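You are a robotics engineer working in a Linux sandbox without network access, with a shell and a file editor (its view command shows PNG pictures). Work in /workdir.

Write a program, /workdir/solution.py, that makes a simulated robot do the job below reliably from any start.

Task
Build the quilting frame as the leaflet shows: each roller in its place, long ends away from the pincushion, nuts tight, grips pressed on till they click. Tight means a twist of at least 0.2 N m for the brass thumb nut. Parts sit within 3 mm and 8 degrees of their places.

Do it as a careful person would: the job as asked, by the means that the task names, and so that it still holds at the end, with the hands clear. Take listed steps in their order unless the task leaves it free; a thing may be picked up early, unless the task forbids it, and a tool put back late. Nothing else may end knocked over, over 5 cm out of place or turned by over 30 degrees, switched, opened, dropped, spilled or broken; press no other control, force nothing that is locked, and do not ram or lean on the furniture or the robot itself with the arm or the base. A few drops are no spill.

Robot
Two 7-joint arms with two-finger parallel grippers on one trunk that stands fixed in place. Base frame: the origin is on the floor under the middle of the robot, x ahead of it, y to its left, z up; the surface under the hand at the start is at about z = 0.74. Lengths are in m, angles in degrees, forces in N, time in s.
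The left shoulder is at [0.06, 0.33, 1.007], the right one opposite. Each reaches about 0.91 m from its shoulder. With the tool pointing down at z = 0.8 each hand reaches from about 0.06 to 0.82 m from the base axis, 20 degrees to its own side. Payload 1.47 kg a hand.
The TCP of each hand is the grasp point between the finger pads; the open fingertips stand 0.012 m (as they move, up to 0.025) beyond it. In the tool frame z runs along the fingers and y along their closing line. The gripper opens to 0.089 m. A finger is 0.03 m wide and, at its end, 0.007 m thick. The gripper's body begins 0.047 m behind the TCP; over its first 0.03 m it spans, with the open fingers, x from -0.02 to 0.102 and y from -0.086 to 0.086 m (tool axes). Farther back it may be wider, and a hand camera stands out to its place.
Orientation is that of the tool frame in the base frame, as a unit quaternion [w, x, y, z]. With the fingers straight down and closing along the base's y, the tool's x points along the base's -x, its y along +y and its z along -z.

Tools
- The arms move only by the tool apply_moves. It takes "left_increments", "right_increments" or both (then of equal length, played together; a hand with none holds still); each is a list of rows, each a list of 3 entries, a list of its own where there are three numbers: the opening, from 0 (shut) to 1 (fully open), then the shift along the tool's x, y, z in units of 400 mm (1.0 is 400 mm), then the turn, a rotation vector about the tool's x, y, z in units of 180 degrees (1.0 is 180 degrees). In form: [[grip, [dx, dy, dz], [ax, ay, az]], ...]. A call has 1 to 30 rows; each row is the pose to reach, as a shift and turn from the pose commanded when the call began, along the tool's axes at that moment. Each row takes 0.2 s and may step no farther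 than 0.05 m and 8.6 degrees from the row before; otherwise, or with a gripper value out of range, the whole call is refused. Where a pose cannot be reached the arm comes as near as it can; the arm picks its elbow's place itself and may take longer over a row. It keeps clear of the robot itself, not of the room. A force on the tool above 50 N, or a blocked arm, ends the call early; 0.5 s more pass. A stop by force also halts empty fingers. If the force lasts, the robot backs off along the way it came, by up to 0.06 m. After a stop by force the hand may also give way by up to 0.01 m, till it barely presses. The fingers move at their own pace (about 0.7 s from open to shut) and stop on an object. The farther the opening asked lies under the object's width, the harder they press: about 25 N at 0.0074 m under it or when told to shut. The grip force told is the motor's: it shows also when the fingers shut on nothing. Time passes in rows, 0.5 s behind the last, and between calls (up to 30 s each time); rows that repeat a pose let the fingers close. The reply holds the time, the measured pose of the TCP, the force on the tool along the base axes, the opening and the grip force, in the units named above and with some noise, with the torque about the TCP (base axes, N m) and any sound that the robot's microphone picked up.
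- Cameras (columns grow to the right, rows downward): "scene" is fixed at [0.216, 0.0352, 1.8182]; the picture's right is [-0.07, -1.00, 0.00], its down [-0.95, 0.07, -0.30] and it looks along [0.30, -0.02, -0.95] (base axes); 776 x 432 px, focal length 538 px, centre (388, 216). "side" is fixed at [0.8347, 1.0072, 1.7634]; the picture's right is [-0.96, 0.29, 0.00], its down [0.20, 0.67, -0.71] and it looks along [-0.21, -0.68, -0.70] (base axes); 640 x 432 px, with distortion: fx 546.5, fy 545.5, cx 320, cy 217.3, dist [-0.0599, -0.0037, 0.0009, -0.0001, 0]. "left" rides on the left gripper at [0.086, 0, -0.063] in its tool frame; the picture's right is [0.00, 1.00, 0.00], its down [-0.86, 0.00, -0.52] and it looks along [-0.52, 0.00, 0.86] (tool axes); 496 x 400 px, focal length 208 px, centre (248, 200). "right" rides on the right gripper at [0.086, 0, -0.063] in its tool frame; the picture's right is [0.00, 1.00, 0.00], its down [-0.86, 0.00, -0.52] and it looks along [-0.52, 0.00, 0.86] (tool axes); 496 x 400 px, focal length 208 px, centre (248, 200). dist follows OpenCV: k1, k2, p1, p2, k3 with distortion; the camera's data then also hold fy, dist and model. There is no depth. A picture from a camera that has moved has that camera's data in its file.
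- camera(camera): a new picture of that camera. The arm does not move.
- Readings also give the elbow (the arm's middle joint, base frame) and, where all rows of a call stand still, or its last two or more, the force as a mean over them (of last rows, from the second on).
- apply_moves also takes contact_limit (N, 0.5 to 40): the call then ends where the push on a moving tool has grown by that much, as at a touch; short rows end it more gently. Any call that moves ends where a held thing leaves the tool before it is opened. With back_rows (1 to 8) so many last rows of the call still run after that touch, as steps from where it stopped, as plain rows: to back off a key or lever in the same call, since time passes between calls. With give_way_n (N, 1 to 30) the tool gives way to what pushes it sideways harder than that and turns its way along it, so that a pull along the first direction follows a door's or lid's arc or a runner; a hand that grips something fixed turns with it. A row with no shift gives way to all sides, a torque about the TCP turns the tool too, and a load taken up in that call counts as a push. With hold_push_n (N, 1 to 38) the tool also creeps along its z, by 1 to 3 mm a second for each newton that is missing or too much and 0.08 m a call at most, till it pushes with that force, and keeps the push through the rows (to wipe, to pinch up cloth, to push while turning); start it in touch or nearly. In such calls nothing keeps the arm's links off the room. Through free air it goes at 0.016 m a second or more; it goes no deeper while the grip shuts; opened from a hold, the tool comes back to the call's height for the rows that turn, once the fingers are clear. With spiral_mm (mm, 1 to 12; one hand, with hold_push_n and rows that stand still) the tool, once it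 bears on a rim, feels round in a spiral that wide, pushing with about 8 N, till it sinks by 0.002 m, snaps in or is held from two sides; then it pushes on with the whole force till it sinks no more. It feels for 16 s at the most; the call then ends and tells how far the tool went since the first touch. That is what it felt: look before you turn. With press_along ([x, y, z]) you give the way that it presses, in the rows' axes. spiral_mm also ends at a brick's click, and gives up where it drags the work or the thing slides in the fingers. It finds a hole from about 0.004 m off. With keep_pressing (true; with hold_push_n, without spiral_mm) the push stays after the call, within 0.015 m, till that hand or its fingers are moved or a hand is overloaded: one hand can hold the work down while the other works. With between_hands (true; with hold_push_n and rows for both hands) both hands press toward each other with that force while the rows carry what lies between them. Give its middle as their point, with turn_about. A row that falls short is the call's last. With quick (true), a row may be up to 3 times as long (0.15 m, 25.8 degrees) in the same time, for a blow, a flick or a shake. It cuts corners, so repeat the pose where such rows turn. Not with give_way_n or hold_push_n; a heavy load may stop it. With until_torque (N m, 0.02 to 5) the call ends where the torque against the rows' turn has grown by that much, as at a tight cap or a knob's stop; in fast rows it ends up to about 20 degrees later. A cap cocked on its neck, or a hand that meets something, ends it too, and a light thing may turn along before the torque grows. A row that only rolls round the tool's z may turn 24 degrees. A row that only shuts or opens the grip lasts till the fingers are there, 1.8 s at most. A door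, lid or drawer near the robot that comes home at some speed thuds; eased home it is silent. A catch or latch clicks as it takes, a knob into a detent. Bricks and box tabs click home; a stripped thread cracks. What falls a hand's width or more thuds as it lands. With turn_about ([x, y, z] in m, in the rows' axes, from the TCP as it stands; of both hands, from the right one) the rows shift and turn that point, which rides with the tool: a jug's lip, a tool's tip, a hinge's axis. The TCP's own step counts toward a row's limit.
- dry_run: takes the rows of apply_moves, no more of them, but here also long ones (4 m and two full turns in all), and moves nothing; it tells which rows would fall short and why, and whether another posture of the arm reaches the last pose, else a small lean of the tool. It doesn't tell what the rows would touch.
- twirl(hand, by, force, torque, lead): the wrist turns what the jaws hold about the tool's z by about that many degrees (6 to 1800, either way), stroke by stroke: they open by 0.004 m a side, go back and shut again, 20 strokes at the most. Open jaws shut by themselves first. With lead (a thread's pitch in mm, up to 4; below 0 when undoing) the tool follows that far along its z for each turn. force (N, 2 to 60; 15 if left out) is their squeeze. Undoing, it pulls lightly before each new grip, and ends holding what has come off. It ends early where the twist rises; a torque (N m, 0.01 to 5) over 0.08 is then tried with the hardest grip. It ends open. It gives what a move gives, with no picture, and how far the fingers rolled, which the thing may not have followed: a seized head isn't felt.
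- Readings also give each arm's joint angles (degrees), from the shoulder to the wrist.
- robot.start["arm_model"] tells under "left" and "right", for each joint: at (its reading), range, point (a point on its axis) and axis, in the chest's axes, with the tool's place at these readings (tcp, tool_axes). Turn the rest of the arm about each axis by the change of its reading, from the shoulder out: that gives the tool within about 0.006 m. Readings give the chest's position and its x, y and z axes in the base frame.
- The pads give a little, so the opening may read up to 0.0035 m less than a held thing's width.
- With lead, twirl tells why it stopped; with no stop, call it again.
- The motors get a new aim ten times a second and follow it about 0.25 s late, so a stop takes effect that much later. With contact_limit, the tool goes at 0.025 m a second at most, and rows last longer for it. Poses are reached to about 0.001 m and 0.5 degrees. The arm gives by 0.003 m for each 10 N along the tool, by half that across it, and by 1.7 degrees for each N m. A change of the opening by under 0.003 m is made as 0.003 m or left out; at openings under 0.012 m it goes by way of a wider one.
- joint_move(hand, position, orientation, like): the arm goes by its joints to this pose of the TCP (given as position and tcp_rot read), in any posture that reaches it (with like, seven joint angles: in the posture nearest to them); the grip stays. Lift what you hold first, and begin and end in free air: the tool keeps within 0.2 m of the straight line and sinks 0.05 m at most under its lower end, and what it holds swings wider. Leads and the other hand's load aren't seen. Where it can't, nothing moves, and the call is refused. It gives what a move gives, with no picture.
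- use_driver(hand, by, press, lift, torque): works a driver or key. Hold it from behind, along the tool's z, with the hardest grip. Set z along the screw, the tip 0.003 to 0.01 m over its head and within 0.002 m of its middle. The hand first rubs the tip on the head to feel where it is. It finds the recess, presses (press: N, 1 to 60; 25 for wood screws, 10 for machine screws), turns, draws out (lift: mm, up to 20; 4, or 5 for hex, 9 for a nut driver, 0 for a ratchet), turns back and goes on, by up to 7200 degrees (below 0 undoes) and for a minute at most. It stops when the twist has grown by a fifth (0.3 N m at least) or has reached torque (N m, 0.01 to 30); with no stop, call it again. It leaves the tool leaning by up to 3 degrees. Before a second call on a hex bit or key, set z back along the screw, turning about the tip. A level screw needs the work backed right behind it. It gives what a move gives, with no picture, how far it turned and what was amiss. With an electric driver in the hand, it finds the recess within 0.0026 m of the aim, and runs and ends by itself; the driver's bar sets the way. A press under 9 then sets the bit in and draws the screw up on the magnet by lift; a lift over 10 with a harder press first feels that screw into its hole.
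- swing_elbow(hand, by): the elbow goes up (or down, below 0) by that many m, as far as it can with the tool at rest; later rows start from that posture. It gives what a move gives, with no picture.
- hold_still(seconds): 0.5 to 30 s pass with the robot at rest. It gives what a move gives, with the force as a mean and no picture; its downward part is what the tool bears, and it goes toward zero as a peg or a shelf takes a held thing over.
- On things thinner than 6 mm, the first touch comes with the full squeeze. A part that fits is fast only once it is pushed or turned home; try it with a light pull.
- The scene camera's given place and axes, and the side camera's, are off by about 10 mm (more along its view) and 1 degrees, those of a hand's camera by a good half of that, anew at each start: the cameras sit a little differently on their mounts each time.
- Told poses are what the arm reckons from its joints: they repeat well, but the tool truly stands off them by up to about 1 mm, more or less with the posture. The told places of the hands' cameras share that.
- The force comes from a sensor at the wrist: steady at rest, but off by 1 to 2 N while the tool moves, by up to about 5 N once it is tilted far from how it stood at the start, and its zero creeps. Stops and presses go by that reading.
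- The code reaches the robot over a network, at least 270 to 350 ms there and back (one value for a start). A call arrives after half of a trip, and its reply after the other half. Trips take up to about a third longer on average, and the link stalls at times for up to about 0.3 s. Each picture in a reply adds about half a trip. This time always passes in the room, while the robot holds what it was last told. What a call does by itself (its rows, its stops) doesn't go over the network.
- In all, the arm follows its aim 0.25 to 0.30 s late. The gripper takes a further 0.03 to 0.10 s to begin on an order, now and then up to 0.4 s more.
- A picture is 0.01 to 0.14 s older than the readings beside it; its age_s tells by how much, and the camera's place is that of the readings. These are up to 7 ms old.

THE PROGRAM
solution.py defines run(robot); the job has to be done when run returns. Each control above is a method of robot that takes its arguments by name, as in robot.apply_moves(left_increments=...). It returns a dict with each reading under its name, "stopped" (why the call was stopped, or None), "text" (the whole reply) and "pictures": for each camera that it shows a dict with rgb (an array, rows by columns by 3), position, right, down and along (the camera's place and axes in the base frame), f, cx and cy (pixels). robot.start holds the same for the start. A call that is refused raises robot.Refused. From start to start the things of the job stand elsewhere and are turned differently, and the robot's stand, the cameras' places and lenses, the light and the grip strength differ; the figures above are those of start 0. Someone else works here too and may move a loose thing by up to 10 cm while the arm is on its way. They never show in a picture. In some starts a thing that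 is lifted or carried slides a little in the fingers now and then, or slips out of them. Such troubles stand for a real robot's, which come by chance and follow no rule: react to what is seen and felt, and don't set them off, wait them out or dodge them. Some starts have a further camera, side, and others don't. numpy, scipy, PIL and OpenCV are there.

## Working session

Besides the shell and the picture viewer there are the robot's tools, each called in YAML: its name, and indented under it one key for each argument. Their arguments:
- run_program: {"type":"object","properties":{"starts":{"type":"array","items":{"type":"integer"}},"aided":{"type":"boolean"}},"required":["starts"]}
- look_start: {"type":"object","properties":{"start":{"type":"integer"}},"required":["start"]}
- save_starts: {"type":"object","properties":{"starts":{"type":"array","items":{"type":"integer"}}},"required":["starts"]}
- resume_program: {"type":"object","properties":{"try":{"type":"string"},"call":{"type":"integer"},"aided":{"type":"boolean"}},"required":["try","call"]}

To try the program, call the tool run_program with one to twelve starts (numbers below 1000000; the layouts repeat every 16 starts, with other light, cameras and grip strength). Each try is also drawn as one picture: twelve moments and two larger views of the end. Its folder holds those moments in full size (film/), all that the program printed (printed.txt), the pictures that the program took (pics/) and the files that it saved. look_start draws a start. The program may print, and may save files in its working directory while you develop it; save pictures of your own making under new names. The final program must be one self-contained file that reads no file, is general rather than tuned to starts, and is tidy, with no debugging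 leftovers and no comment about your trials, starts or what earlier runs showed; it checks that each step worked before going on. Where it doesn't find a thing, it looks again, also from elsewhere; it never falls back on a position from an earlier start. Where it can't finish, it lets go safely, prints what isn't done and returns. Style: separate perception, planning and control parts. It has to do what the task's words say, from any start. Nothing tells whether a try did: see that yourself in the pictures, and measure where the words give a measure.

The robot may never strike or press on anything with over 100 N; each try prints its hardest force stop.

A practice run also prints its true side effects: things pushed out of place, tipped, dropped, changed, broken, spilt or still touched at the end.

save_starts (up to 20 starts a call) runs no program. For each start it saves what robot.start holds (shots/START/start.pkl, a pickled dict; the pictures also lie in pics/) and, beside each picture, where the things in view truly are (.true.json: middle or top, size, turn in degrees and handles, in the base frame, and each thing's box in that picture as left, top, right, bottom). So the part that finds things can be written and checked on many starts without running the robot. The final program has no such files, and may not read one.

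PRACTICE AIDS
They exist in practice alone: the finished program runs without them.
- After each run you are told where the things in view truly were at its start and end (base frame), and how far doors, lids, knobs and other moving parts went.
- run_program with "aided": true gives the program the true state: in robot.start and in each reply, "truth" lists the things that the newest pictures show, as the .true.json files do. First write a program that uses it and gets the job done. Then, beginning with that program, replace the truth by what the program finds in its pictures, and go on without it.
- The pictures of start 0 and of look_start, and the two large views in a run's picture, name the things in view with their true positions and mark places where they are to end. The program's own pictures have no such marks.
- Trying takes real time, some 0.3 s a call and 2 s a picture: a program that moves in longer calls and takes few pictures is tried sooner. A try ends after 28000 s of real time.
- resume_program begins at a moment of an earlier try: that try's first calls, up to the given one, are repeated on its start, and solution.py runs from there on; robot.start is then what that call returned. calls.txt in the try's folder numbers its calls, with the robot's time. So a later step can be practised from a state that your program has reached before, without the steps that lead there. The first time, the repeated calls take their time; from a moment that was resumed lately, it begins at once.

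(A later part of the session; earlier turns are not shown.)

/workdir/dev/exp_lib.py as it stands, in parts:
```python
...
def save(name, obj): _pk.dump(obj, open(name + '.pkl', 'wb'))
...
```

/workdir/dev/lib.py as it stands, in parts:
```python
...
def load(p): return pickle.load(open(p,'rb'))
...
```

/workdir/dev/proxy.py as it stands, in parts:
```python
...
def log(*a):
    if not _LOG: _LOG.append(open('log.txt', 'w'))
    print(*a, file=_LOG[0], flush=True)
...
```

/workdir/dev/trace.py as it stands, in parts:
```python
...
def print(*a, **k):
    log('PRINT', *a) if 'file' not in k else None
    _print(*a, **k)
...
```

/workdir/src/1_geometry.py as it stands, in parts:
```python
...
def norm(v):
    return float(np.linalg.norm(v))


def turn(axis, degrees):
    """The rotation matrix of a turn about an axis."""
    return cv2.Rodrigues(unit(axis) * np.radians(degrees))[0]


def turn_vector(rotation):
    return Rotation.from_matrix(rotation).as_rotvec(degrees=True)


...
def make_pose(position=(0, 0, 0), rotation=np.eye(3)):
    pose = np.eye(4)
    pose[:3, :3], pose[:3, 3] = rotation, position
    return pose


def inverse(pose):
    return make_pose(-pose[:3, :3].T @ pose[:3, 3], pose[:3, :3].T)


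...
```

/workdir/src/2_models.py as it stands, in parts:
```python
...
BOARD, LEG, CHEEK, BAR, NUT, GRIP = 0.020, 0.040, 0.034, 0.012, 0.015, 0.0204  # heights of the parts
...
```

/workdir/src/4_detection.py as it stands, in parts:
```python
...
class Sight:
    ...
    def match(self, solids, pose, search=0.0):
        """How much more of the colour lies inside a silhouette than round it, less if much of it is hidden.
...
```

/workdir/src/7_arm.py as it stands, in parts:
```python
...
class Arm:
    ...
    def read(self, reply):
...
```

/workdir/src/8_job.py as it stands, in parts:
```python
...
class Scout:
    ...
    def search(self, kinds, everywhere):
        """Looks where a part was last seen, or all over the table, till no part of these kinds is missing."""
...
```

```bash
cd /workdir; cat src/3_perception.py
```

```text
# ======================================================================================
# Perception
# ======================================================================================

class View:
    """A picture of a hand camera, with the true place of that camera on its hand."""

    def __init__(self, picture, mount, opening, side=None):
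        axes = np.c_[picture["right"], picture["down"], picture["along"]]
        told = make_pose(picture["position"], Rotation.from_matrix(axes).as_matrix())
        self.tool = told @ inverse(TOLD_MOUNT)
        self.focal = picture["f"]
        self.centre = np.array([picture["cx"], picture["cy"]]) - 0.5
        self.rgb = np.asarray(picture["rgb"], np.float32)
        self.smooth = cv2.GaussianBlur(self.rgb, (0, 0), 0.6)
        self.opening, self.side = opening, side
        self.pose = self.tool @ mount
        self.eye = self.pose[:3, 3]
        self.fingers = self.silhouette(finger_solids(opening) + [HOUSING], self.tool)

    def in_camera(self, points):
        return (points - self.eye) @ self.pose[:3, :3]

    def project(self, points):
        p = self.in_camera(points)
        return self.centre + self.focal * p[..., :2] / np.maximum(p[..., 2:], 0.005)

    def rays(self, pixels):
        p = (np.asarray(pixels, float) - self.centre) / self.focal
        return np.concatenate([p, np.ones_like(p[..., :1])], -1) @ self.pose[:3, :3].T

    def on_level(self, pixels, z):
        """Where the rays of pixels meet the level plane at a height."""
        rays = self.rays(pixels)
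        return self.eye + rays * (z - self.eye[2]) / np.minimum(rays[..., 2:], -0.05)

    def on_mat_level(self):
        """For every pixel the point that it shows if that lies as high as the mat."""
        return np.float32(self.on_level(np.moveaxis(np.mgrid[:self.rgb.shape[0], :self.rgb.shape[1]][::-1], 0, -1), MAT))

    def inside(self, pixels, border=2):
        return np.all((pixels > border) & (pixels < np.array(self.rgb.shape[1::-1]) - 1 - border), -1)

    def silhouette(self, solids, pose):
        mask = np.zeros(self.rgb.shape[:2], np.uint8)
        for solid in solids:
            pixels = np.clip(self.project(carry(pose, solid.corners)), -3000, 3000)
            cv2.fillConvexPoly(mask, cv2.convexHull(np.round(pixels * 8).astype(np.int32)), 1, shift=3)
        return mask.astype(bool)

    def clear_of_hand(self, points, skin=-0.0008):
        """Whether each point lies in the picture and is not hidden by the fingers."""
        to_tool = inverse(self.tool)
        eye, local = carry(to_tool, self.eye), carry(to_tool, points)
        clear = self.inside(self.project(points), 3) & (self.in_camera(points)[:, 2] > 0.02)
        for solid in finger_solids(self.opening) + [HOUSING]:
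            clear &= ~solid.hides(eye, local, skin)
        return clear

    def normals(self, points, tangents):
        """The pixels of edge points and the directions across the edges there."""
        pixels = self.project(points)
        along = unit(self.project(points + 1e-4 * tangents) - pixels)
        return pixels, np.stack([-along[..., 1], along[..., 0]], -1)

    def find_edges(self, pixels, normals, reach):
        """For each pixel the offset along its normal to the best edge, and that edge's contrast."""
        steps = np.arange(-reach - 1.5, reach + 1.6, 0.5)
        profile = 0
        for aside in (-0.8, 0, 0.8):
            at = (pixels + aside * normals[:, ::-1] * (1, -1))[:, None] + normals[:, None] * steps[:, None]
            at = at.astype(np.float32)
            profile = profile + cv2.remap(self.smooth, at[..., 0], at[..., 1], cv2.INTER_CUBIC, borderMode=cv2.BORDER_REPLICATE) / 3
        contrast = np.linalg.norm(profile[:, 4:] - profile[:, :-4], axis=2) / np.sqrt(3)
        before, here, after, steps = contrast[:, :-2], contrast[:, 1:-1], contrast[:, 2:], steps[3:-3]
        merit = ((here >= before) & (here > after)) * np.sqrt(here) * np.exp(-0.5 * (steps / reach) ** 2)
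        rows, best = np.arange(len(pixels)), merit.argmax(1)
        a, b, c = before[rows, best], here[rows, best], after[rows, best]
        offsets = steps[best] + 0.25 * np.clip((c - a) / np.maximum(2 * b - a - c, 1e-6), -1, 1)
        return offsets, np.where(merit[rows, best] > 0, b, 0)


MIN_CONTRAST = 5.0


def edge_rows(view, points, pixels, normals, about):
    """How each edge point moves across its edge in the picture when its body shifts and turns."""
    depth = view.in_camera(points)[:, 2:]
    slope = (view.focal * normals @ view.pose[:3, :2].T - ((pixels - view.centre) * normals).sum(1, keepdims=True) * view.pose[:3, 2]) / depth
    return np.c_[slope, np.cross(points - about, slope)]


def robust_step(rows, offsets, weights, information, pull, scale):
    """The shift and turn that best explain the edges' offsets, with a prior and outliers set aside."""
    step = np.zeros(6)
    for softness in (3 * scale, 1.5 * scale, scale, scale):
        w = weights / (1 + ((offsets - rows @ step) / softness) ** 2) ** 2
        normal = (rows.T * w) @ rows + information
        step = np.linalg.solve(normal, (rows.T * w) @ offsets + information @ pull)
    return step


def apply_step(pose, step, about):
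    return shifted(turned(pose, cv2.Rodrigues(step[3:])[0], about), step[:3])


def visible_edges(view, shape, pose, others=()):
    points, tangents = shape.outline(carry(inverse(pose), view.eye))
    points, tangents = carry(pose, points), tangents @ pose[:3, :3].T
    seen = view.clear_of_hand(points)
    for other, other_pose in others:
        to_other = inverse(other_pose)
        seen &= ~other.hides(carry(to_other, view.eye), carry(to_other, points), -0.0005)
    return points[seen], tangents[seen]


@dataclass
class Fit:
    pose: np.ndarray
    support: float  # the share of the visible outline that lies on edges in the pictures
    count: int  # how many outline points were visible


def fit_shape(views, shape, pose, spread, reaches=(6, 3, 2, 1.5), axes=np.eye(3), others=(), prior=None):
    """Moves a shape till its outline lies on the pictures' edges.

    spread tells how far off the prior pose may be, along the given axes (m) and about them (degrees).
    others are (shape, pose) pairs that may hide it.
    """
    prior = pose if prior is None else prior
    middle = shape.middle()
    frame = np.kron(np.eye(2), axes)
    information = frame @ np.diag(np.r_[spread[:3], np.radians(spread[3:])] ** -2.0) @ frame.T
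    support, count = 0.0, 0
    for reach in reaches:
        about, found = carry(pose, middle), []
        for view in views:
            points, tangents = visible_edges(view, shape, pose, others)
            if len(points):
                pixels, normals = view.normals(points, tangents)
                found.append((edge_rows(view, points, pixels, normals, about), *view.find_edges(pixels, normals, reach)))
        if not found:
            return Fit(pose, 0.0, 0)
        rows, offsets, contrast = (np.concatenate(column) for column in zip(*found))
        pull = np.r_[carry(prior, middle) - about, np.radians(turn_vector(prior[:3, :3] @ pose[:3, :3].T))]
        weights = (contrast > MIN_CONTRAST) * np.minimum(contrast / 20, 1)
        step = robust_step(rows, offsets, weights, information, pull, max(0.7, reach / 2.5))
        pose = apply_step(pose, step, about)
        on_edge = (np.abs(offsets - rows @ step) < 0.9) * np.clip(contrast / MIN_CONTRAST - 0.8, 0, 1)
        support, count = float(on_edge.mean()), len(rows)
    return Fit(pose, support, count)


def calibrate_mount(pictures):
    """Finds how a camera sits on its hand from the outline of the open fingers in a few pictures."""
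    brightest = np.max([np.asarray(p["rgb"]) for p in pictures], axis=0)
    mean = np.mean([np.asarray(p["rgb"], np.float32) for p in pictures], axis=0)
    view = View(dict(pictures[0], rgb=mean), TOLD_MOUNT, FULL_OPENING)
    view.pose, view.eye = TOLD_MOUNT, TOLD_MOUNT[:3, 3]
    lines = [(np.multiply(a, (1e-3, s * 1e-3, 1e-3)), np.multiply(b, (1e-3, s * 1e-3, 1e-3)))[::s] for a, b in FINGER_LINES for s in (1, -1)]
    spread = [np.linspace(a, b, max(3, int(norm(b - a) / 0.0008))) for a, b in lines]
    points = np.concatenate(spread)
    tangents = np.concatenate([np.tile(unit(p[-1] - p[0]), (len(p), 1)) for p in spread])

    dark = cv2.GaussianBlur((brightest.max(2) < 75).astype(np.float32), (0, 0), 1.5)
    shifts = np.array(list(itertools.product(np.arange(-0.020, 0.0201, 0.002), repeat=3)))
    pixels, normals = view.normals(points[::4] + shifts[:, None], tangents[::4])
    sides = [cv2.remap(dark, *np.float32(pixels + 3 * s * normals).transpose(2, 0, 1), cv2.INTER_LINEAR) for s in (1, -1)]
    hand = make_pose(shifts[(sides[0] - sides[1]).mean(1).argmax()])

    information = np.diag(np.r_[[0.01] * 3, np.radians([1.0] * 3)] ** -2.0)
    for reach in (6, 5, 4, 3, 2, 2):
        moved = carry(hand, points)
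        pixels, normals = view.normals(moved, tangents @ hand[:3, :3].T)
        offsets, contrast = view.find_edges(pixels, normals, reach)
        rows = edge_rows(view, moved, pixels, normals, view.eye)
        pull = np.r_[view.eye - carry(hand, view.eye), -np.radians(turn_vector(hand[:3, :3]))]
        weights = 10 * view.inside(pixels) * np.clip(contrast / 20 - 0.5, 0, 1)
        step = robust_step(rows, offsets, weights, information, pull, reach / 4)
        hand = apply_step(hand, step, view.eye)
    return inverse(hand) @ TOLD_MOUNT
```

```bash
cd /workdir; cat > dev/short.py <<'EOF'
import glob,re,sys
import numpy as np
rows=[]
for f in sorted(sum([glob.glob(f'/workdir/runs/{r}_*/log.txt') for r in sys.argv[1:]],[])):
    L=open(f).read().split('\n'); kind=None; lastp=None
    for i,l in enumerate(L):
        m=re.match(r' TOOK (\D+?)\d* \[',l)
        if m: kind=m.group(1).split()[-1]
        m=re.search(r' p=(\[.*?\])',l)
        if m: lastp=np.array(eval(m.group(1)))
        if l.startswith(' AIM') and kind in('leg','nut','cheek','bar'):
            aim=np.array(eval(re.search(r'AIM (\[.*?\])',l).group(1)))
            nxt=[re.search(r'apply (\w).* p=(\[.*?\])',x) for x in L[i+1:i+4]]
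            if all(nxt):
                ps=[np.array(eval(n.group(2))) for n in nxt]
                rows.append((f.split('/')[-2][-7:],kind,nxt[0].group(1),aim,lastp,ps))
for r in rows:
    e=(r[5][1]-r[3])[:2]; mv=(r[3]-r[4])[:2]
    if np.linalg.norm(e)>1.8: print(r[0],r[1],r[2],'aim',r[3],'move',mv.round(1),'err',[(p-r[3])[:2].round(1).tolist() for p in r[5]])
E=np.array([np.linalg.norm((r[5][1]-r[3])[:2]) for r in rows]); print(len(E),np.percentile(E,[25,50,75,90,97]))
for arm in 'lr':
    A=np.array([[(r[5][1]-r[3])[:2]@(r[3]-r[4])[:2]/np.linalg.norm((r[3]-r[4])[:2]),np.linalg.norm((r[3]-r[4])[:2])] for r in rows if r[2]==arm]); print(arm,len(A),A.mean(0),A.std(0))
EOF
python dev/short.py 021
```

```text
start54 bar l aim [557.4  -1.5 866.7] move [-0.7 17.2] err [[-1.8, -0.2], [-1.9, -0.1], [-1.6, 0.7]]
start56 leg r aim [484.1 120.1 811. ] move [22.9  7.3] err [[-2.9, -1.4], [-3.2, -1.2], [-3.4, -1.4]]
start56 leg r aim [640.4 -96.6 811. ] move [10.5 23.1] err [[-2.1, -3.7], [-2.2, -3.5], [-1.7, -3.2]]
start56 leg r aim [640.1 -95.  814.9] move [-6.3 22.9] err [[0.7, -3.6], [0.4, -3.9], [0.7, -3.8]]
start56 leg r aim [481.1 -97.1 811. ] move [ 2.7 20. ] err [[-1.7, -3.5], [-1.3, -3.3], [-1.2, -3.5]]
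start56 leg r aim [637.  -96.3 811. ] move [ 5.9 21.1] err [[-0.5, -3.3], [-0.7, -3.3], [-1.0, -3.7]]
start56 leg r aim [637.1 -96.7 811. ] move [ 5.5 21.5] err [[-0.8, -3.3], [-0.9, -3.4], [-1.2, -3.6]]
start56 leg l aim [637.7 113.9 811. ] move [  9.3 -30.8] err [[-1.7, 3.8], [-1.7, 4.0], [-1.8, 4.2]]
start56 cheek r aim [560.3 119.  839.9] move [ 0.8 21.5] err [[-3.4, 0.2], [-3.4, 0.1], [-3.3, -0.1]]
start56 cheek r aim [ 561.  -102.4  839. ] move [ 0.2 17.1] err [[-4.1, -0.1], [-3.8, -0.4], [-3.9, 0.5]]
start56 bar r aim [ 560.9 -102.4  867.3] move [ 1.5 19.8] err [[-4.4, -0.1], [-4.3, -0.5], [-4.2, 0.3]]
start56 bar r aim [559.2 119.  867.4] move [-1.3 17.8] err [[-3.2, -0.5], [-3.4, -0.4], [-3.5, -0.1]]
start56 nut l aim [636.9 113.6 879.8] move [  3.9 -26.2] err [[-1.3, 3.0], [-1.3, 3.1], [-1.5, 3.9]]
start56 nut r aim [ 638.9 -104.6  878.9] move [ 17.2 -14.2] err [[-2.8, 2.4], [-2.9, 2.3], [-2.9, 2.3]]
start56 nut r aim [477.2 121.5 878.9] move [-19.3  21.9] err [[2.2, -2.7], [1.8, -2.7], [1.3, -2.1]]
start56 nut l aim [ 481.4 -106.5  878.9] move [ 10.1 -28.6] err [[-1.2, 3.4], [-1.3, 3.6], [-1.5, 4.0]]
147 [0.64031242 1.00498756 1.31900344 2.43957631 3.8250477 ]
l 74 [-0.0771464  21.50812204] [1.08673536 3.03564584]
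r 73 [-0.56271901 20.54659583] [1.15951101 3.35591928]
```

```bash
cd /workdir; cat > dev/t2.py <<'EOF'
import glob,pickle,re,sys
import numpy as np
from scipy.spatial.transform import Rotation
exec(open('/workdir/src/1_geometry.py').read())
np.set_printoptions(precision=2,suppress=True,linewidth=170)
TM = make_pose((0.086, 0, -0.063), turn(Y, -31.12) @ turn(Z, 90))
for f in sorted(glob.glob('/workdir/shots/*/start.pkl'),key=lambda f:int(f.split('/')[-2])):
    S=pickle.load(open(f,'rb')); out=[]
    for side in ('left','right'):
        P=S['pictures'][side]
        told=make_pose(P['position'],Rotation.from_matrix(np.c_[P['right'],P['down'],P['along']]).as_matrix())
        tool=make_pose(np.array(S[side+'_position']),Rotation.from_quat(np.roll(S[side+'_tcp_rot'],-1)).as_matrix())
        m=inverse(tool)@told
        out.append(f"{m[:3,3]*1000} {turn_vector(m[:3,:3]@TM[:3,:3].T)} f{P['f']:.0f}")
    print(f.split('/')[-2],*out)
EOF
python dev/t2.py; ls runs/021_start56 | head -20; ls runs/021_start56/pics | head
```

```text
0 [ 85.4    0.37 -63.5 ] [ 0.09 -0.02  0.04] f208 [ 86.1    0.65 -63.1 ] [0.13 0.03 0.07] f208
1 [ 87.2   0.7 -63.4] [-0.03  0.09  0.04] f208 [ 86.6    0.07 -63.2 ] [-0.02  0.05  0.08] f208
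2 [ 85.07   0.67 -63.57] [ 0.03  0.08 -0.01] f208 [ 86.17   0.92 -62.87] [-0.01  0.02  0.03] f208
3 [ 86.7   -0.53 -63.4 ] [ 0.05 -0.07  0.11] f208 [ 85.97  -0.3  -63.17] [ 0.1  -0.04  0.06] f208
4 [ 86.9   -0.53 -63.6 ] [-0.09  0.08 -0.03] f208 [ 86.2  -0.4 -63.1] [-0.07  0.1  -0.11] f208
5 [ 85.33   0.12 -63.53] [-0.04 -0.13  0.06] f208 [ 86.27   0.3  -63.27] [ 0.08 -0.    0.09] f208
6 [ 86.2    1.15 -63.1 ] [ 0.06 -0.16 -0.03] f208 [ 86.7    0.75 -62.9 ] [-0.04 -0.14  0.02] f208
7 [ 85.6   -0.93 -63.5 ] [ 0.01 -0.09  0.1 ] f208 [ 85.6   0.3 -63.1] [ 0.05 -0.05  0.09] f208
8 [ 86.03  -1.3  -63.43] [ 0.1  -0.14  0.03] f208 [ 85.6    0.15 -63.1 ] [ 0.18 -0.09 -0.06] f208
9 [ 85.2   0.  -63.2] [0.   0.08 0.12] f208 [ 85.9   0.3 -63.2] [0.06 0.14 0.07] f208
10 [ 85.3   0.6 -63.5] [0.   0.03 0.06] f208 [ 86.27   0.3  -62.97] [-0.01  0.1   0.02] f208
11 [ 86.9  -1.  -63.6] [ 0.02 -0.09 -0.01] f208 [ 86.1   -0.48 -62.9 ] [-0.03 -0.12  0.04] f208
12 [ 87.2    0.57 -63.6 ] [0.   0.12 0.09] f208 [ 86.8  -0.2 -63.1] [-0.    0.08  0.07] f208
13 [ 85.7  -0.9 -63.5] [-0.01  0.08  0.03] f208 [ 85.8    0.27 -63.1 ] [-0.04  0.06  0.12] f208
14 [ 86.57   0.6  -63.67] [0.   0.03 0.05] f208 [ 86.77   0.03 -62.97] [0.03 0.06 0.  ] f208
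15 [ 86.6   1.3 -63.5] [ 0.04 -0.01 -0.05] f208 [ 87.1    0.57 -63.2 ] [ 0.03 -0.1   0.04] f208
calls.txt
film
film.png
log.txt
p0002_left.pkl
p0005_right.pkl
p0008_left.pkl
p0011_left.pkl
p0015_right.pkl
p0018_right.pkl
p0021_right.pkl
p0023_right.pkl
p0030_right.pkl
p0038_right.pkl
p0042_right.pkl
p0044_right.pkl
p0051_right.pkl
p0092_right.pkl
p0132_right.pkl
p0140_right.pkl
000_left.json
000_left.png
000_right.json
000_right.png
000_scene.json
000_scene.png
000_side.json
000_side.png
002_left.json
002_left.png
```

save_starts:
  starts: [56,54,58,101,102,103,104,105,106,107,108,109,110,111,112,113,114,115,116,117]

```text
shots/56: start.pkl, pics/000_scene.true.json, pics/000_right.true.json, pics/000_left.true.json, pics/000_side.true.json
shots/54: start.pkl, pics/000_scene.true.json, pics/000_right.true.json, pics/000_left.true.json, pics/000_side.true.json
shots/58: start.pkl, pics/000_scene.true.json, pics/000_right.true.json, pics/000_left.true.json, pics/000_side.true.json
shots/101: start.pkl, pics/000_scene.true.json, pics/000_right.true.json, pics/000_left.true.json, pics/000_side.true.json
shots/102: start.pkl, pics/000_scene.true.json, pics/000_right.true.json, pics/000_left.true.json, pics/000_side.true.json
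shots/103: start.pkl, pics/000_scene.true.json, pics/000_right.true.json, pics/000_left.true.json, pics/000_side.true.json
shots/104: start.pkl, pics/000_scene.true.json, pics/000_right.true.json, pics/000_left.true.json, pics/000_side.true.json
shots/105: start.pkl, pics/000_scene.true.json, pics/000_right.true.json, pics/000_left.true.json, pics/000_side.true.json
shots/106: start.pkl, pics/000_scene.true.json, pics/000_right.true.json, pics/000_left.true.json, pics/000_side.true.json
shots/107: start.pkl, pics/000_scene.true.json, pics/000_right.true.json, pics/000_left.true.json, pics/000_side.true.json
shots/108: start.pkl, pics/000_scene.true.json, pics/000_right.true.json, pics/000_left.true.json, pics/000_side.true.json
shots/109: start.pkl, pics/000_scene.true.json, pics/000_right.true.json, pics/000_left.true.json, pics/000_side.true.json
shots/110: start.pkl, pics/000_scene.true.json, pics/000_right.true.json, pics/000_left.true.json, pics/000_side.true.json
shots/111: start.pkl, pics/000_scene.true.json, pics/000_right.true.json, pics/000_left.true.json, pics/000_side.true.json
shots/112: start.pkl, pics/000_scene.true.json, pics/000_right.true.json, pics/000_left.true.json, pics/000_side.true.json
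shots/113: start.pkl, pics/000_scene.true.json, pics/000_right.true.json, pics/000_left.true.json, pics/000_side.true.json
shots/114: start.pkl, pics/000_scene.true.json, pics/000_right.true.json, pics/000_left.true.json, pics/000_side.true.json
shots/115: start.pkl, pics/000_scene.true.json, pics/000_right.true.json, pics/000_left.true.json, pics/000_side.true.json
shots/116: start.pkl, pics/000_scene.true.json, pics/000_right.true.json, pics/000_left.true.json, pics/000_side.true.json
shots/117: start.pkl, pics/000_scene.true.json, pics/000_right.true.json, pics/000_left.true.json, pics/000_side.true.json
```

```bash
cd /workdir; python dev/t2.py | tail -20; cat runs/021_start56/pics/002_left.json; echo; cat runs/021_start56/pics/000_left.json; head -5 runs/021_start56/log.txt | cut -c1-250
```

```text
54 [ 85.1  -0.3 -63.6] [-0.03 -0.03 -0.03] f208 [ 86.    0.5 -63. ] [-0.03 -0.1  -0.03] f208
56 [ 88.    -0.32 -61.9 ] [ 0.01 -0.06 -0.04] f208 [ 89.2    0.08 -61.3 ] [-0.03 -0.04 -0.03] f208
58 [ 86.12  -0.68 -62.03] [ 0.01 -0.12  0.08] f208 [ 85.8  -0.6 -63. ] [ 0.02 -0.04  0.09] f208
101 [ 85.07   0.4  -63.67] [ 0.   -0.01 -0.05] f208 [ 86.    0.4 -63.1] [-0.01 -0.06 -0.05] f208
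102 [ 86.1    1.07 -63.5 ] [0.12 0.03 0.08] f208 [ 86.6   0.  -62.9] [ 0.09  0.06 -0.01] f208
103 [ 86.3   -1.43 -63.7 ] [0.03 0.02 0.07] f208 [ 85.5  -0.3 -62.9] [ 0.04  0.03 -0.01] f208
104 [ 87.5    0.72 -63.6 ] [ 0.04 -0.02  0.15] f208 [ 79.3   -0.66 -51.1 ] [ 0.08 -0.05  0.1 ] f208
105 [ 86.77  -0.53 -63.57] [ 0.   -0.04 -0.11] f208 [ 86.17  -0.3  -63.17] [ 0.02 -0.02 -0.13] f208
106 [ 85.8   -0.93 -63.4 ] [-0.05  0.09  0.1 ] f208 [ 85.9   0.  -63.2] [-0.01  0.07 -0.  ] f208
107 [ 84.9  -0.8 -63.6] [-0.08  0.11 -0.01] f208 [ 85.7    0.67 -62.9 ] [-0.05  0.1  -0.03] f208
108 [ 87.2   0.8 -63.6] [ 0.05 -0.04  0.  ] f208 [ 87.3   -0.37 -62.7 ] [ 0.05  0.01 -0.08] f208
109 [ 85.67   0.89 -63.57] [-0.06 -0.03  0.09] f208 [ 86.43   0.17 -62.83] [-0.01 -0.07  0.05] f208
110 [ 85.2   0.7 -63.6] [0.01 0.04 0.07] f208 [ 86.3   0.5 -62.9] [-0.04  0.01  0.06] f208
111 [ 85.62   1.5  -63.33] [ 0.04 -0.16  0.04] f208 [ 86.6   0.9 -62.9] [-0.04 -0.08  0.09] f208
112 [ 86.2  -1.3 -63.4] [-0.03  0.04  0.09] f208 [ 85.7   -0.13 -63.  ] [-0.05  0.01  0.12] f208
113 [ 86.1   -1.37 -63.7 ] [-0.08 -0.04 -0.08] f208 [ 85.8  -0.3 -63.1] [-0.   -0.06 -0.05] f208
114 [ 84.95  -0.5  -63.44] [ 0.03 -0.04  0.02] f208 [ 85.8   0.4 -62.9] [ 0.03 -0.14 -0.01] f208
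115 [ 87.   -0.7 -63.4] [-0.03  0.09 -0.1 ] f208 [ 86.   -0.6 -63.1] [-0.04  0.06 -0.1 ] f208
116 [ 86.9   -0.01 -63.5 ] [-0.1  -0.07  0.01] f208 [ 86.2   -0.13 -62.8 ] [-0.06 -0.03  0.  ] f208
117 [ 85.33  -0.8  -63.43] [-0.16  0.08 -0.1 ] f208 [ 85.77   0.13 -62.87] [-0.14  0.08 -0.1 ] f208
{"position": [0.4659, 0.2796, 1.1485], "right": [0.001, -1.0, 0.0019], "down": [-1.0, -0.001, 0.0012], "along": [-0.0012, -0.0019, -1.0], "f": 207.9, "cx": 248.0, "cy": 200.0, "age_s": 0.014}
{"position": [0.3741, 0.0249, 1.0894], "right": [-0.0026, 1.0, -0.0002], "down": [0.8555, 0.0024, 0.5178], "along": [0.5178, 0.0012, -0.8555], "f": 207.9, "cx": 248.0, "cy": 200.0, "age_s": 0.037}BUILD
  #1 t=4.1 joint l   p=[420.2, 280.0, 1049.7] o=88.7 g=0.0 F=[0.7, 0.6, -0.2] T=[-0.04, 0.08, -0.05]   [11, -47, -1, 153, -9, 43, 15]
  #2 camera left
  #3 t=6.7 joint r   p=[460.2, -160.2, 1049.3] o=88.7 g=0.0 F=[-0.4, 0.0, -0.4] T=[-0.01, -0.05, 0.0]   [16, -9, 6, 113, 1, 76, -158]
  #4 t=11.3 joint r   p=[420.2, -200.3, 1049.8] o=88.7 g=0.1 F=[-0.1, -0.1, 0.4] T=[0.02, 0.02, 0.02]   [3, -43, 20, 149, 4, 43, 18]
```

```bash
cd /workdir; cat > dev/t3.py <<'EOF'
import glob,pickle,re,sys,os
import numpy as np
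from scipy.spatial.transform import Rotation
exec(open('/workdir/src/1_geometry.py').read())
np.set_printoptions(precision=2,suppress=True,linewidth=170)
TM = make_pose((0.086, 0, -0.063), turn(Y, -31.12) @ turn(Z, 90))
for d in sorted(glob.glob(f'/workdir/runs/{sys.argv[1]}_*')):
    last={}; D={'left':[],'right':[]}
    for l in open(d+'/log.txt'):
        m=re.match(r'  #(\d+) t=\S+ (\w+) (\w) .*? p=(\[.*?\])',l)
        if m: last[m.group(3)]=np.array(eval(m.group(4)))
        m=re.match(r'  #(\d+) camera (\w+)',l)
        if m and m.group(2)[0] in last:
            P=pickle.load(open(f'{d}/p{int(m.group(1)):04d}_{m.group(2)}.pkl','rb'))
            told=make_pose(P['position'],Rotation.from_matrix(np.c_[P['right'],P['down'],P['along']]).as_matrix())
            tool=told@inverse(TM)
            D[m.group(2)].append(tool[:3,:3].T@(tool[:3,3]*1000-last[m.group(2)[0]]))
    s=int(d.split('start')[1]); out=[]
    for side,v in D.items():
        v=np.array(v); out.append(f"{side[0]} n{len(v)} med {np.median(v,0)} mad {np.median(abs(v-np.median(v,0)),0)}")
    print(s,*out)
EOF
python dev/t3.py 021; python dev/t3.py 020 | head -8
```

```text
49 l n102 med [ 0.9  -0.68 -0.66] mad [0.55 0.45 0.17] r n51 med [ 0.43 -0.15 -0.08] mad [0.19 0.26 0.19]
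50 l n109 med [-0.38  0.3  -0.34] mad [0.34 0.38 0.13] r n48 med [ 0.02  0.15 -0.12] mad [0.12 0.25 0.2 ]
51 l n89 med [-0.55  0.58 -0.59] mad [0.39 0.43 0.13] r n68 med [ 0.03  0.32 -0.13] mad [0.3  0.18 0.18]
52 l n130 med [-0.24  0.12 -0.64] mad [0.29 0.57 0.16] r n34 med [ 0.08  0.22 -0.3 ] mad [0.24 0.18 0.2 ]
53 l n93 med [-0.21  0.36 -0.52] mad [0.45 0.38 0.12] r n49 med [ 0.05  0.04 -0.13] mad [0.21 0.17 0.16]
54 l n107 med [ 0.7   0.02 -0.51] mad [0.39 0.85 0.12] r n45 med [ 0.48 -0.15 -0.03] mad [0.17 0.25 0.11]
55 l n116 med [-0.59 -0.35 -0.61] mad [0.41 0.74 0.16] r n40 med [-0.12 -0.09 -0.04] mad [0.19 0.32 0.21]
56 l n84 med [ 3.57 -0.46  1.22] mad [0.35 0.48 0.15] r n86 med [3.68 0.08 1.94] mad [0.17 0.29 0.15]
58 l n102 med [-0.85  0.52  0.73] mad [0.69 0.37 0.11] r n67 med [ 0.2   0.27 -0.09] mad [0.2  0.12 0.19]
59 l n93 med [ 0.74  0.39 -0.58] mad [0.42 0.38 0.14] r n71 med [ 0.32  0.16 -0.2 ] mad [0.19 0.18 0.16]
60 l n113 med [ 0.68  0.51 -0.6 ] mad [0.27 0.36 0.14] r n46 med [ 0.44  0.13 -0.09] mad [0.24 0.22 0.17]
61 l n90 med [ 0.14 -0.76 -0.58] mad [0.64 0.35 0.12] r n71 med [-0.01 -0.29 -0.05] mad [0.21 0.13 0.17]
37 l n101 med [-0.13 -0.78 -0.69] mad [0.85 0.47 0.13] r n40 med [-0.02 -0.29 -0.02] mad [0.29 0.27 0.18]
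38 l n101 med [ 0.89  0.17 -0.62] mad [0.48 0.99 0.14] r n42 med [ 0.35  0.1  -0.1 ] mad [0.31 0.25 0.26]
40 l n74 med [ 0.67 -0.84 -0.72] mad [0.85 0.34 0.17] r n83 med [ 0.19 -0.35 -0.11] mad [0.24 0.18 0.14]
42 l n95 med [-0.14 -0.69 -0.69] mad [0.9  0.58 0.11] r n49 med [ 0.13 -0.47  0.06] mad [0.2  0.18 0.18]
45 l n26 med [-0.78 -0.09 -0.73] mad [0.21 0.95 0.21] r n29 med [-0.25  0.05 -0.17] mad [0.2  0.18 0.15]
800000 l n109 med [ 0.13 -0.62 -0.76] mad [0.8  0.5  0.15] r n56 med [-0.12 -0.36 -0.21] mad [0.31 0.2  0.21]
800001 l n34 med [-0.4  -0.79 -0.79] mad [0.32 0.45 0.18] r n47 med [-0.13 -0.26 -0.1 ] mad [0.23 0.15 0.15]
800003 l n97 med [ 1.07 -0.6  -0.56] mad [0.51 0.61 0.14] r n60 med [ 0.3 -0.3  0.1] mad [0.2  0.36 0.2 ]
```

```bash
cd /workdir; cat > dev/t4.py <<'EOF'
import glob,pickle,re,sys,os
import numpy as np
from scipy.spatial.transform import Rotation
exec(open('/workdir/src/1_geometry.py').read())
np.set_printoptions(precision=2,suppress=True,linewidth=200)
TM = make_pose((0.086, 0, -0.063), turn(Y, -31.12) @ turn(Z, 90))
for d in sorted(glob.glob(f'/workdir/runs/{sys.argv[1]}_*')):
    last={}; D={'left':[],'right':[]}
    for l in open(d+'/log.txt'):
        m=re.match(r'  #(\d+) t=\S+ (\w+) (\w) .*? p=(\[.*?\])',l)
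        if m: last[m.group(3)]=np.array(eval(m.group(4)))
        m=re.match(r'  #(\d+) camera (\w+)',l)
        if m and m.group(2)[0] in last:
            P=pickle.load(open(f'{d}/p{int(m.group(1)):04d}_{m.group(2)}.pkl','rb'))
            told=make_pose(P['position'],Rotation.from_matrix(np.c_[P['right'],P['down'],P['along']]).as_matrix())
            tool=told@inverse(TM)
            D[m.group(2)].append((tool[:3,:3],tool[:3,3]*1000-last[m.group(2)[0]],tool[:3,3]))
    s=int(d.split('start')[1]); out=[]
    for side,v in D.items():
        A=np.concatenate([np.c_[R,np.eye(3)] for R,_,_ in v]); b=np.concatenate([e for _,e,_ in v])
        w=np.ones(len(b))
        for _ in range(5):
            x=np.linalg.lstsq(np.r_[A*w[:,None],0.1*np.eye(6)],np.r_[b*w,np.zeros(6)],rcond=None)[0]; r=b-A@x; w=1/np.sqrt(1+(r/0.3)**2)
        out.append(f"{side[0]} tool {x[:3]} world {x[3:]} res {np.median(abs(r.reshape(-1,3)),0)}")
    print(s,*out)
EOF
python dev/t4.py 021
```

```text
49 l tool [ 0.16  0.07 -0.18] world [1.29 0.27 0.49] res [0.08 0.1  0.14] r tool [ 0.17  0.04 -0.11] world [ 0.06  0.5  -0.01] res [0.11 0.13 0.14]
50 l tool [0.07 0.   0.08] world [-0.84  0.09  0.4 ] res [0.13 0.1  0.13] r tool [ 0.2   0.   -0.16] world [-0.08 -0.39 -0.09] res [0.11 0.11 0.18]
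51 l tool [ 0.16 -0.02 -0.06] world [-0.95 -0.69  0.53] res [0.11 0.11 0.13] r tool [ 0.16  0.01 -0.17] world [ 0.18 -0.53 -0.07] res [0.11 0.12 0.11]
52 l tool [ 0.14 -0.07 -0.14] world [-0.92  0.08  0.39] res [0.11 0.09 0.13] r tool [ 0.13 -0.02 -0.15] world [-0.1  -0.36  0.02] res [0.15 0.13 0.16]
53 l tool [ 0.15 -0.15 -0.21] world [-0.89 -0.19  0.28] res [0.11 0.14 0.11] r tool [ 0.17 -0.15 -0.19] world [-0.02 -0.38 -0.08] res [0.15 0.13 0.1 ]
54 l tool [0.18 0.06 0.09] world [ 1.04 -0.29  0.6 ] res [0.11 0.11 0.1 ] r tool [ 0.24 -0.01 -0.15] world [ 0.27  0.33 -0.1 ] res [0.13 0.15 0.14]
55 l tool [ 0.15  0.1  -0.16] world [-0.63  1.08  0.43] res [0.11 0.12 0.13] r tool [ 0.22 -0.04 -0.12] world [-0.37 -0.31 -0.16] res [0.12 0.1  0.15]
56 l tool [3.03 0.14 1.81] world [ 1.   -0.29  0.61] res [0.1  0.12 0.14] r tool [3.41 0.09 1.84] world [ 0.28  0.34 -0.07] res [0.13 0.11 0.15]
58 l tool [-0.6  -0.06  1.41] world [-0.73 -0.65  0.66] res [0.1  0.12 0.14] r tool [ 0.17 -0.05 -0.12] world [ 0.21 -0.36 -0.04] res [0.17 0.15 0.16]
59 l tool [ 0.14 -0.1  -0.13] world [-0.03 -0.92  0.45] res [0.11 0.11 0.13] r tool [ 0.16 -0.11 -0.15] world [ 0.37 -0.12  0.05] res [0.09 0.14 0.15]
60 l tool [ 0.17 -0.   -0.15] world [ 0.56 -0.69  0.46] res [0.11 0.1  0.14] r tool [ 0.18  0.09 -0.18] world [ 0.33  0.27 -0.01] res [0.14 0.13 0.11]
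61 l tool [ 0.23  0.04 -0.21] world [0.68 0.98 0.37] res [0.11 0.12 0.11] r tool [ 0.18  0.05 -0.19] world [-0.32  0.34 -0.18] res [0.11 0.13 0.14]
```

save_starts:
  starts: [120,121,122,123,124,125,126,127,128,129,130,131,132,133,134,135,136,137,138,139]

```text
shots/120: start.pkl, pics/000_scene.true.json, pics/000_right.true.json, pics/000_left.true.json, pics/000_side.true.json
shots/121: start.pkl, pics/000_scene.true.json, pics/000_right.true.json, pics/000_left.true.json, pics/000_side.true.json
shots/122: start.pkl, pics/000_scene.true.json, pics/000_right.true.json, pics/000_left.true.json, pics/000_side.true.json
shots/123: start.pkl, pics/000_scene.true.json, pics/000_right.true.json, pics/000_left.true.json, pics/000_side.true.json
shots/124: start.pkl, pics/000_scene.true.json, pics/000_right.true.json, pics/000_left.true.json, pics/000_side.true.json
shots/125: start.pkl, pics/000_scene.true.json, pics/000_right.true.json, pics/000_left.true.json, pics/000_side.true.json
shots/126: start.pkl, pics/000_scene.true.json, pics/000_right.true.json, pics/000_left.true.json, pics/000_side.true.json
shots/127: start.pkl, pics/000_scene.true.json, pics/000_right.true.json, pics/000_left.true.json, pics/000_side.true.json
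shots/128: start.pkl, pics/000_scene.true.json, pics/000_right.true.json, pics/000_left.true.json, pics/000_side.true.json
shots/129: start.pkl, pics/000_scene.true.json, pics/000_right.true.json, pics/000_left.true.json, pics/000_side.true.json
shots/130: start.pkl, pics/000_scene.true.json, pics/000_right.true.json, pics/000_left.true.json, pics/000_side.true.json
shots/131: start.pkl, pics/000_scene.true.json, pics/000_right.true.json, pics/000_left.true.json, pics/000_side.true.json
shots/132: start.pkl, pics/000_scene.true.json, pics/000_right.true.json, pics/000_left.true.json, pics/000_side.true.json
shots/133: start.pkl, pics/000_scene.true.json, pics/000_right.true.json, pics/000_left.true.json, pics/000_side.true.json
shots/134: start.pkl, pics/000_scene.true.json, pics/000_right.true.json, pics/000_left.true.json, pics/000_side.true.json
shots/135: start.pkl, pics/000_scene.true.json, pics/000_right.true.json, pics/000_left.true.json, pics/000_side.true.json
shots/136: start.pkl, pics/000_scene.true.json, pics/000_right.true.json, pics/000_left.true.json, pics/000_side.true.json
shots/137: start.pkl, pics/000_scene.true.json, pics/000_right.true.json, pics/000_left.true.json, pics/000_side.true.json
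shots/138: start.pkl, pics/000_scene.true.json, pics/000_right.true.json, pics/000_left.true.json, pics/000_side.true.json
shots/139: start.pkl, pics/000_scene.true.json, pics/000_right.true.json, pics/000_left.true.json, pics/000_side.true.json
```

save_starts:
  starts: [140,141,142,143,144,145,146,147,148,149,150,151,152,153,154,155,156,157,158,159]

```text
shots/140: start.pkl, pics/000_scene.true.json, pics/000_right.true.json, pics/000_left.true.json, pics/000_side.true.json
shots/141: start.pkl, pics/000_scene.true.json, pics/000_right.true.json, pics/000_left.true.json, pics/000_side.true.json
shots/142: start.pkl, pics/000_scene.true.json, pics/000_right.true.json, pics/000_left.true.json, pics/000_side.true.json
shots/143: start.pkl, pics/000_scene.true.json, pics/000_right.true.json, pics/000_left.true.json, pics/000_side.true.json
shots/144: start.pkl, pics/000_scene.true.json, pics/000_right.true.json, pics/000_left.true.json, pics/000_side.true.json
shots/145: start.pkl, pics/000_scene.true.json, pics/000_right.true.json, pics/000_left.true.json, pics/000_side.true.json
shots/146: start.pkl, pics/000_scene.true.json, pics/000_right.true.json, pics/000_left.true.json, pics/000_side.true.json
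shots/147: start.pkl, pics/000_scene.true.json, pics/000_right.true.json, pics/000_left.true.json, pics/000_side.true.json
shots/148: start.pkl, pics/000_scene.true.json, pics/000_right.true.json, pics/000_left.true.json, pics/000_side.true.json
shots/149: start.pkl, pics/000_scene.true.json, pics/000_right.true.json, pics/000_left.true.json, pics/000_side.true.json
shots/150: start.pkl, pics/000_scene.true.json, pics/000_right.true.json, pics/000_left.true.json, pics/000_side.true.json
shots/151: start.pkl, pics/000_scene.true.json, pics/000_right.true.json, pics/000_left.true.json, pics/000_side.true.json
shots/152: start.pkl, pics/000_scene.true.json, pics/000_right.true.json, pics/000_left.true.json, pics/000_side.true.json
shots/153: start.pkl, pics/000_scene.true.json, pics/000_right.true.json, pics/000_left.true.json, pics/000_side.true.json
shots/154: start.pkl, pics/000_scene.true.json, pics/000_right.true.json, pics/000_left.true.json, pics/000_side.true.json
shots/155: start.pkl, pics/000_scene.true.json, pics/000_right.true.json, pics/000_left.true.json, pics/000_side.true.json
shots/156: start.pkl, pics/000_scene.true.json, pics/000_right.true.json, pics/000_left.true.json, pics/000_side.true.json
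shots/157: start.pkl, pics/000_scene.true.json, pics/000_right.true.json, pics/000_left.true.json, pics/000_side.true.json
shots/158: start.pkl, pics/000_scene.true.json, pics/000_right.true.json, pics/000_left.true.json, pics/000_side.true.json
shots/159: start.pkl, pics/000_scene.true.json, pics/000_right.true.json, pics/000_left.true.json, pics/000_side.true.json
```

save_starts:
  starts: [160,161,162,163,164,165,166,167,168,169,170,171,172,173,174,175,176,177,178,179]

```text
shots/160: start.pkl, pics/000_scene.true.json, pics/000_right.true.json, pics/000_left.true.json, pics/000_side.true.json
shots/161: start.pkl, pics/000_scene.true.json, pics/000_right.true.json, pics/000_left.true.json, pics/000_side.true.json
shots/162: start.pkl, pics/000_scene.true.json, pics/000_right.true.json, pics/000_left.true.json, pics/000_side.true.json
shots/163: start.pkl, pics/000_scene.true.json, pics/000_right.true.json, pics/000_left.true.json, pics/000_side.true.json
shots/164: start.pkl, pics/000_scene.true.json, pics/000_right.true.json, pics/000_left.true.json, pics/000_side.true.json
shots/165: start.pkl, pics/000_scene.true.json, pics/000_right.true.json, pics/000_left.true.json, pics/000_side.true.json
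shots/166: start.pkl, pics/000_scene.true.json, pics/000_right.true.json, pics/000_left.true.json, pics/000_side.true.json
shots/167: start.pkl, pics/000_scene.true.json, pics/000_right.true.json, pics/000_left.true.json, pics/000_side.true.json
shots/168: start.pkl, pics/000_scene.true.json, pics/000_right.true.json, pics/000_left.true.json, pics/000_side.true.json
shots/169: start.pkl, pics/000_scene.true.json, pics/000_right.true.json, pics/000_left.true.json, pics/000_side.true.json
shots/170: start.pkl, pics/000_scene.true.json, pics/000_right.true.json, pics/000_left.true.json, pics/000_side.true.json
shots/171: start.pkl, pics/000_scene.true.json, pics/000_right.true.json, pics/000_left.true.json, pics/000_side.true.json
shots/172: start.pkl, pics/000_scene.true.json, pics/000_right.true.json, pics/000_left.true.json, pics/000_side.true.json
shots/173: start.pkl, pics/000_scene.true.json, pics/000_right.true.json, pics/000_left.true.json, pics/000_side.true.json
shots/174: start.pkl, pics/000_scene.true.json, pics/000_right.true.json, pics/000_left.true.json, pics/000_side.true.json
shots/175: start.pkl, pics/000_scene.true.json, pics/000_right.true.json, pics/000_left.true.json, pics/000_side.true.json
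shots/176: start.pkl, pics/000_scene.true.json, pics/000_right.true.json, pics/000_left.true.json, pics/000_side.true.json
shots/177: start.pkl, pics/000_scene.true.json, pics/000_right.true.json, pics/000_left.true.json, pics/000_side.true.json
shots/178: start.pkl, pics/000_scene.true.json, pics/000_right.true.json, pics/000_left.true.json, pics/000_side.true.json
shots/179: start.pkl, pics/000_scene.true.json, pics/000_right.true.json, pics/000_left.true.json, pics/000_side.true.json
```

```bash
cd /workdir; python dev/t2.py | tail -60 | python -c "
import sys,re
for l in sys.stdin:
    v=re.findall(r'\[(.*?)\]',l); v=[[float(x) for x in a.split()] for a in v]
    odd=max(abs(v[k][0]-86)>1.6 or abs(v[k][2]+63.3)>0.8 or abs(v[k][1])>1.7 or max(map(abs,v[k+1]))>0.25 for k in (0,2)) or l.count('f208')<2
    if odd: print(l,end='')
"; python -c "
from PIL import Image
ims=[Image.open(f'/workdir/shots/{s}/pics/000_right.png') for s in (103,104,56)]
W=Image.new('RGB',(496*3,400)); [W.paste(i,(496*k,0)) for k,i in enumerate(ims)]; W.save('/workdir/pics/t.png')"
```

```text
150 [ 87.4   0.1 -63.7] [ 0.01  0.03 -0.07] f208 [ 87.43  -0.65 -62.42] [-0.02 -0.06  0.01] f208
152 [ 86.    -0.83 -63.4 ] [-0.11  0.01 -0.01] f208 [ 80.2   0.  -53.4] [-0.12 -0.02 -0.05] f208
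159 [ 82.5  -0.6 -59.3] [-0.01 -0.09  0.04] f208 [ 86.    0.2 -63.1] [ 0.01 -0.1   0.05] f208
177 [ 85.57   1.2  -64.07] [0.06 0.11 0.04] f208 [ 81.5    0.41 -54.4 ] [0.12 0.05 0.04] f208
```

View /workdir/pics/t.png

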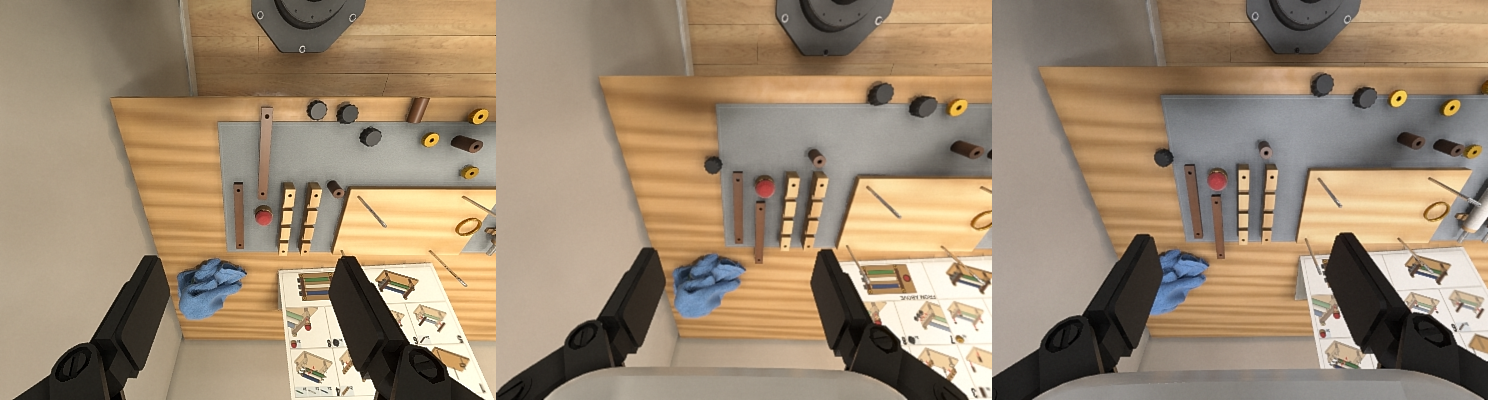

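```bash
cd /workdir; cat > dev/t5.py <<'EOF'
import glob,pickle,re,sys,os
import numpy as np
from scipy.spatial.transform import Rotation
exec(open('/workdir/src/1_geometry.py').read())
np.set_printoptions(precision=2,suppress=True,linewidth=200)
TM = make_pose((0.086, 0, -0.063), turn(Y, -31.12) @ turn(Z, 90))
B=[];E=[]
for d in sorted(sum([glob.glob(f'/workdir/runs/{r}_*') for r in sys.argv[1:]],[])):
    last={}; D={'left':[],'right':[]}; T={'left':[],'right':[]}; side=None; chosen=False
    for l in open(d+'/log.txt'):
        m=re.match(r'  #(\d+) t=\S+ (\w+) (\w) .*? p=(\[.*?\])',l)
        if m: last[m.group(3)]=np.array(eval(m.group(4)))
        m=re.match(r'  #(\d+) camera (\w+)',l)
        if m and m.group(2)[0] in last:
            side=m.group(2)
            P=pickle.load(open(f'{d}/p{int(m.group(1)):04d}_{m.group(2)}.pkl','rb'))
            told=make_pose(P['position'],Rotation.from_matrix(np.c_[P['right'],P['down'],P['along']]).as_matrix())
            tool=told@inverse(TM)
            D[side].append((tool[:3,:3],tool[:3,3]*1000-last[side[0]],tool[:3,3]))
        if l.startswith('CHOOSE'): chosen=True
        m=re.match(r'  (EXAM) (leg|nut|cheek|bar).*TRUTH-mine (\[.*?\])',l) or re.match(r' (NUT)().*TRUTH-mine (\[.*?\])',l)
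        if m and chosen:
            e=np.array(eval(m.group(3)))
            if np.linalg.norm(e)<6: T[side].append((tool[:3,:3],e))
    for side,v in D.items():
        if len(v)<30 or len(T[side])<6: continue
        A=np.concatenate([np.c_[R,np.eye(3)] for R,_,_ in v]); b=np.concatenate([e for _,e,_ in v])
        x=np.linalg.lstsq(np.r_[A,0.1*np.eye(6)],np.r_[b,np.zeros(6)],rcond=None)[0]
        if np.linalg.norm(x[:3])>0.8: continue
        B.append(np.r_[x[3:],side=='left']); E.append(np.median([e for _,e in T[side]],0))
B=np.array(B);E=np.array(E)
for s in (1,0):
  k=B[:,3]==s
  for i in range(2): print('left' if s else 'right',k.sum(),'axis',i,'slope',np.polyfit(B[k,i],E[k,i],1),'corr',np.corrcoef(B[k,i],E[k,i])[0,1].round(2),'std',E[k,i].std().round(2))
  print(' z',B[k,2].mean(),E[k,2].mean())
EOF
python dev/t5.py 021 020 019 018
```

```text
Traceback (most recent call last):
  File "/workdir/dev/t5.py", line 10, in <module>
    for l in open(d+'/log.txt'):
             ~~~~^^^^^^^^^^^^^^
FileNotFoundError: [Errno 2] No such file or directory: '/workdir/runs/019_start900002/log.txt'
```

```bash
cd /workdir; sed -i "s#^for d in sorted(sum(\[glob.glob(f'/workdir/runs/{r}_\*') for r in sys.argv\[1:\]\],\[\])):#for d in [d for d in sorted(sum([glob.glob(f'/workdir/runs/{r}_*') for r in sys.argv[1:]],[])) if os.path.exists(d+'/log.txt')]:#" dev/t5.py; python dev/t5.py 021 020 019 018 017
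```

```text
left 24 axis 0 slope [-0.87  0.01] corr -0.93 std 0.78
left 24 axis 1 slope [-1.03  0.09] corr -0.9 std 0.85
 z 0.49482468173827066 -0.19374999999999998
right 18 axis 0 slope [-0.79  0.  ] corr -0.59 std 0.46
right 18 axis 1 slope [-1.54 -0.17] corr -0.76 std 0.67
 z -0.06187109091776154 0.5666666666666668
```

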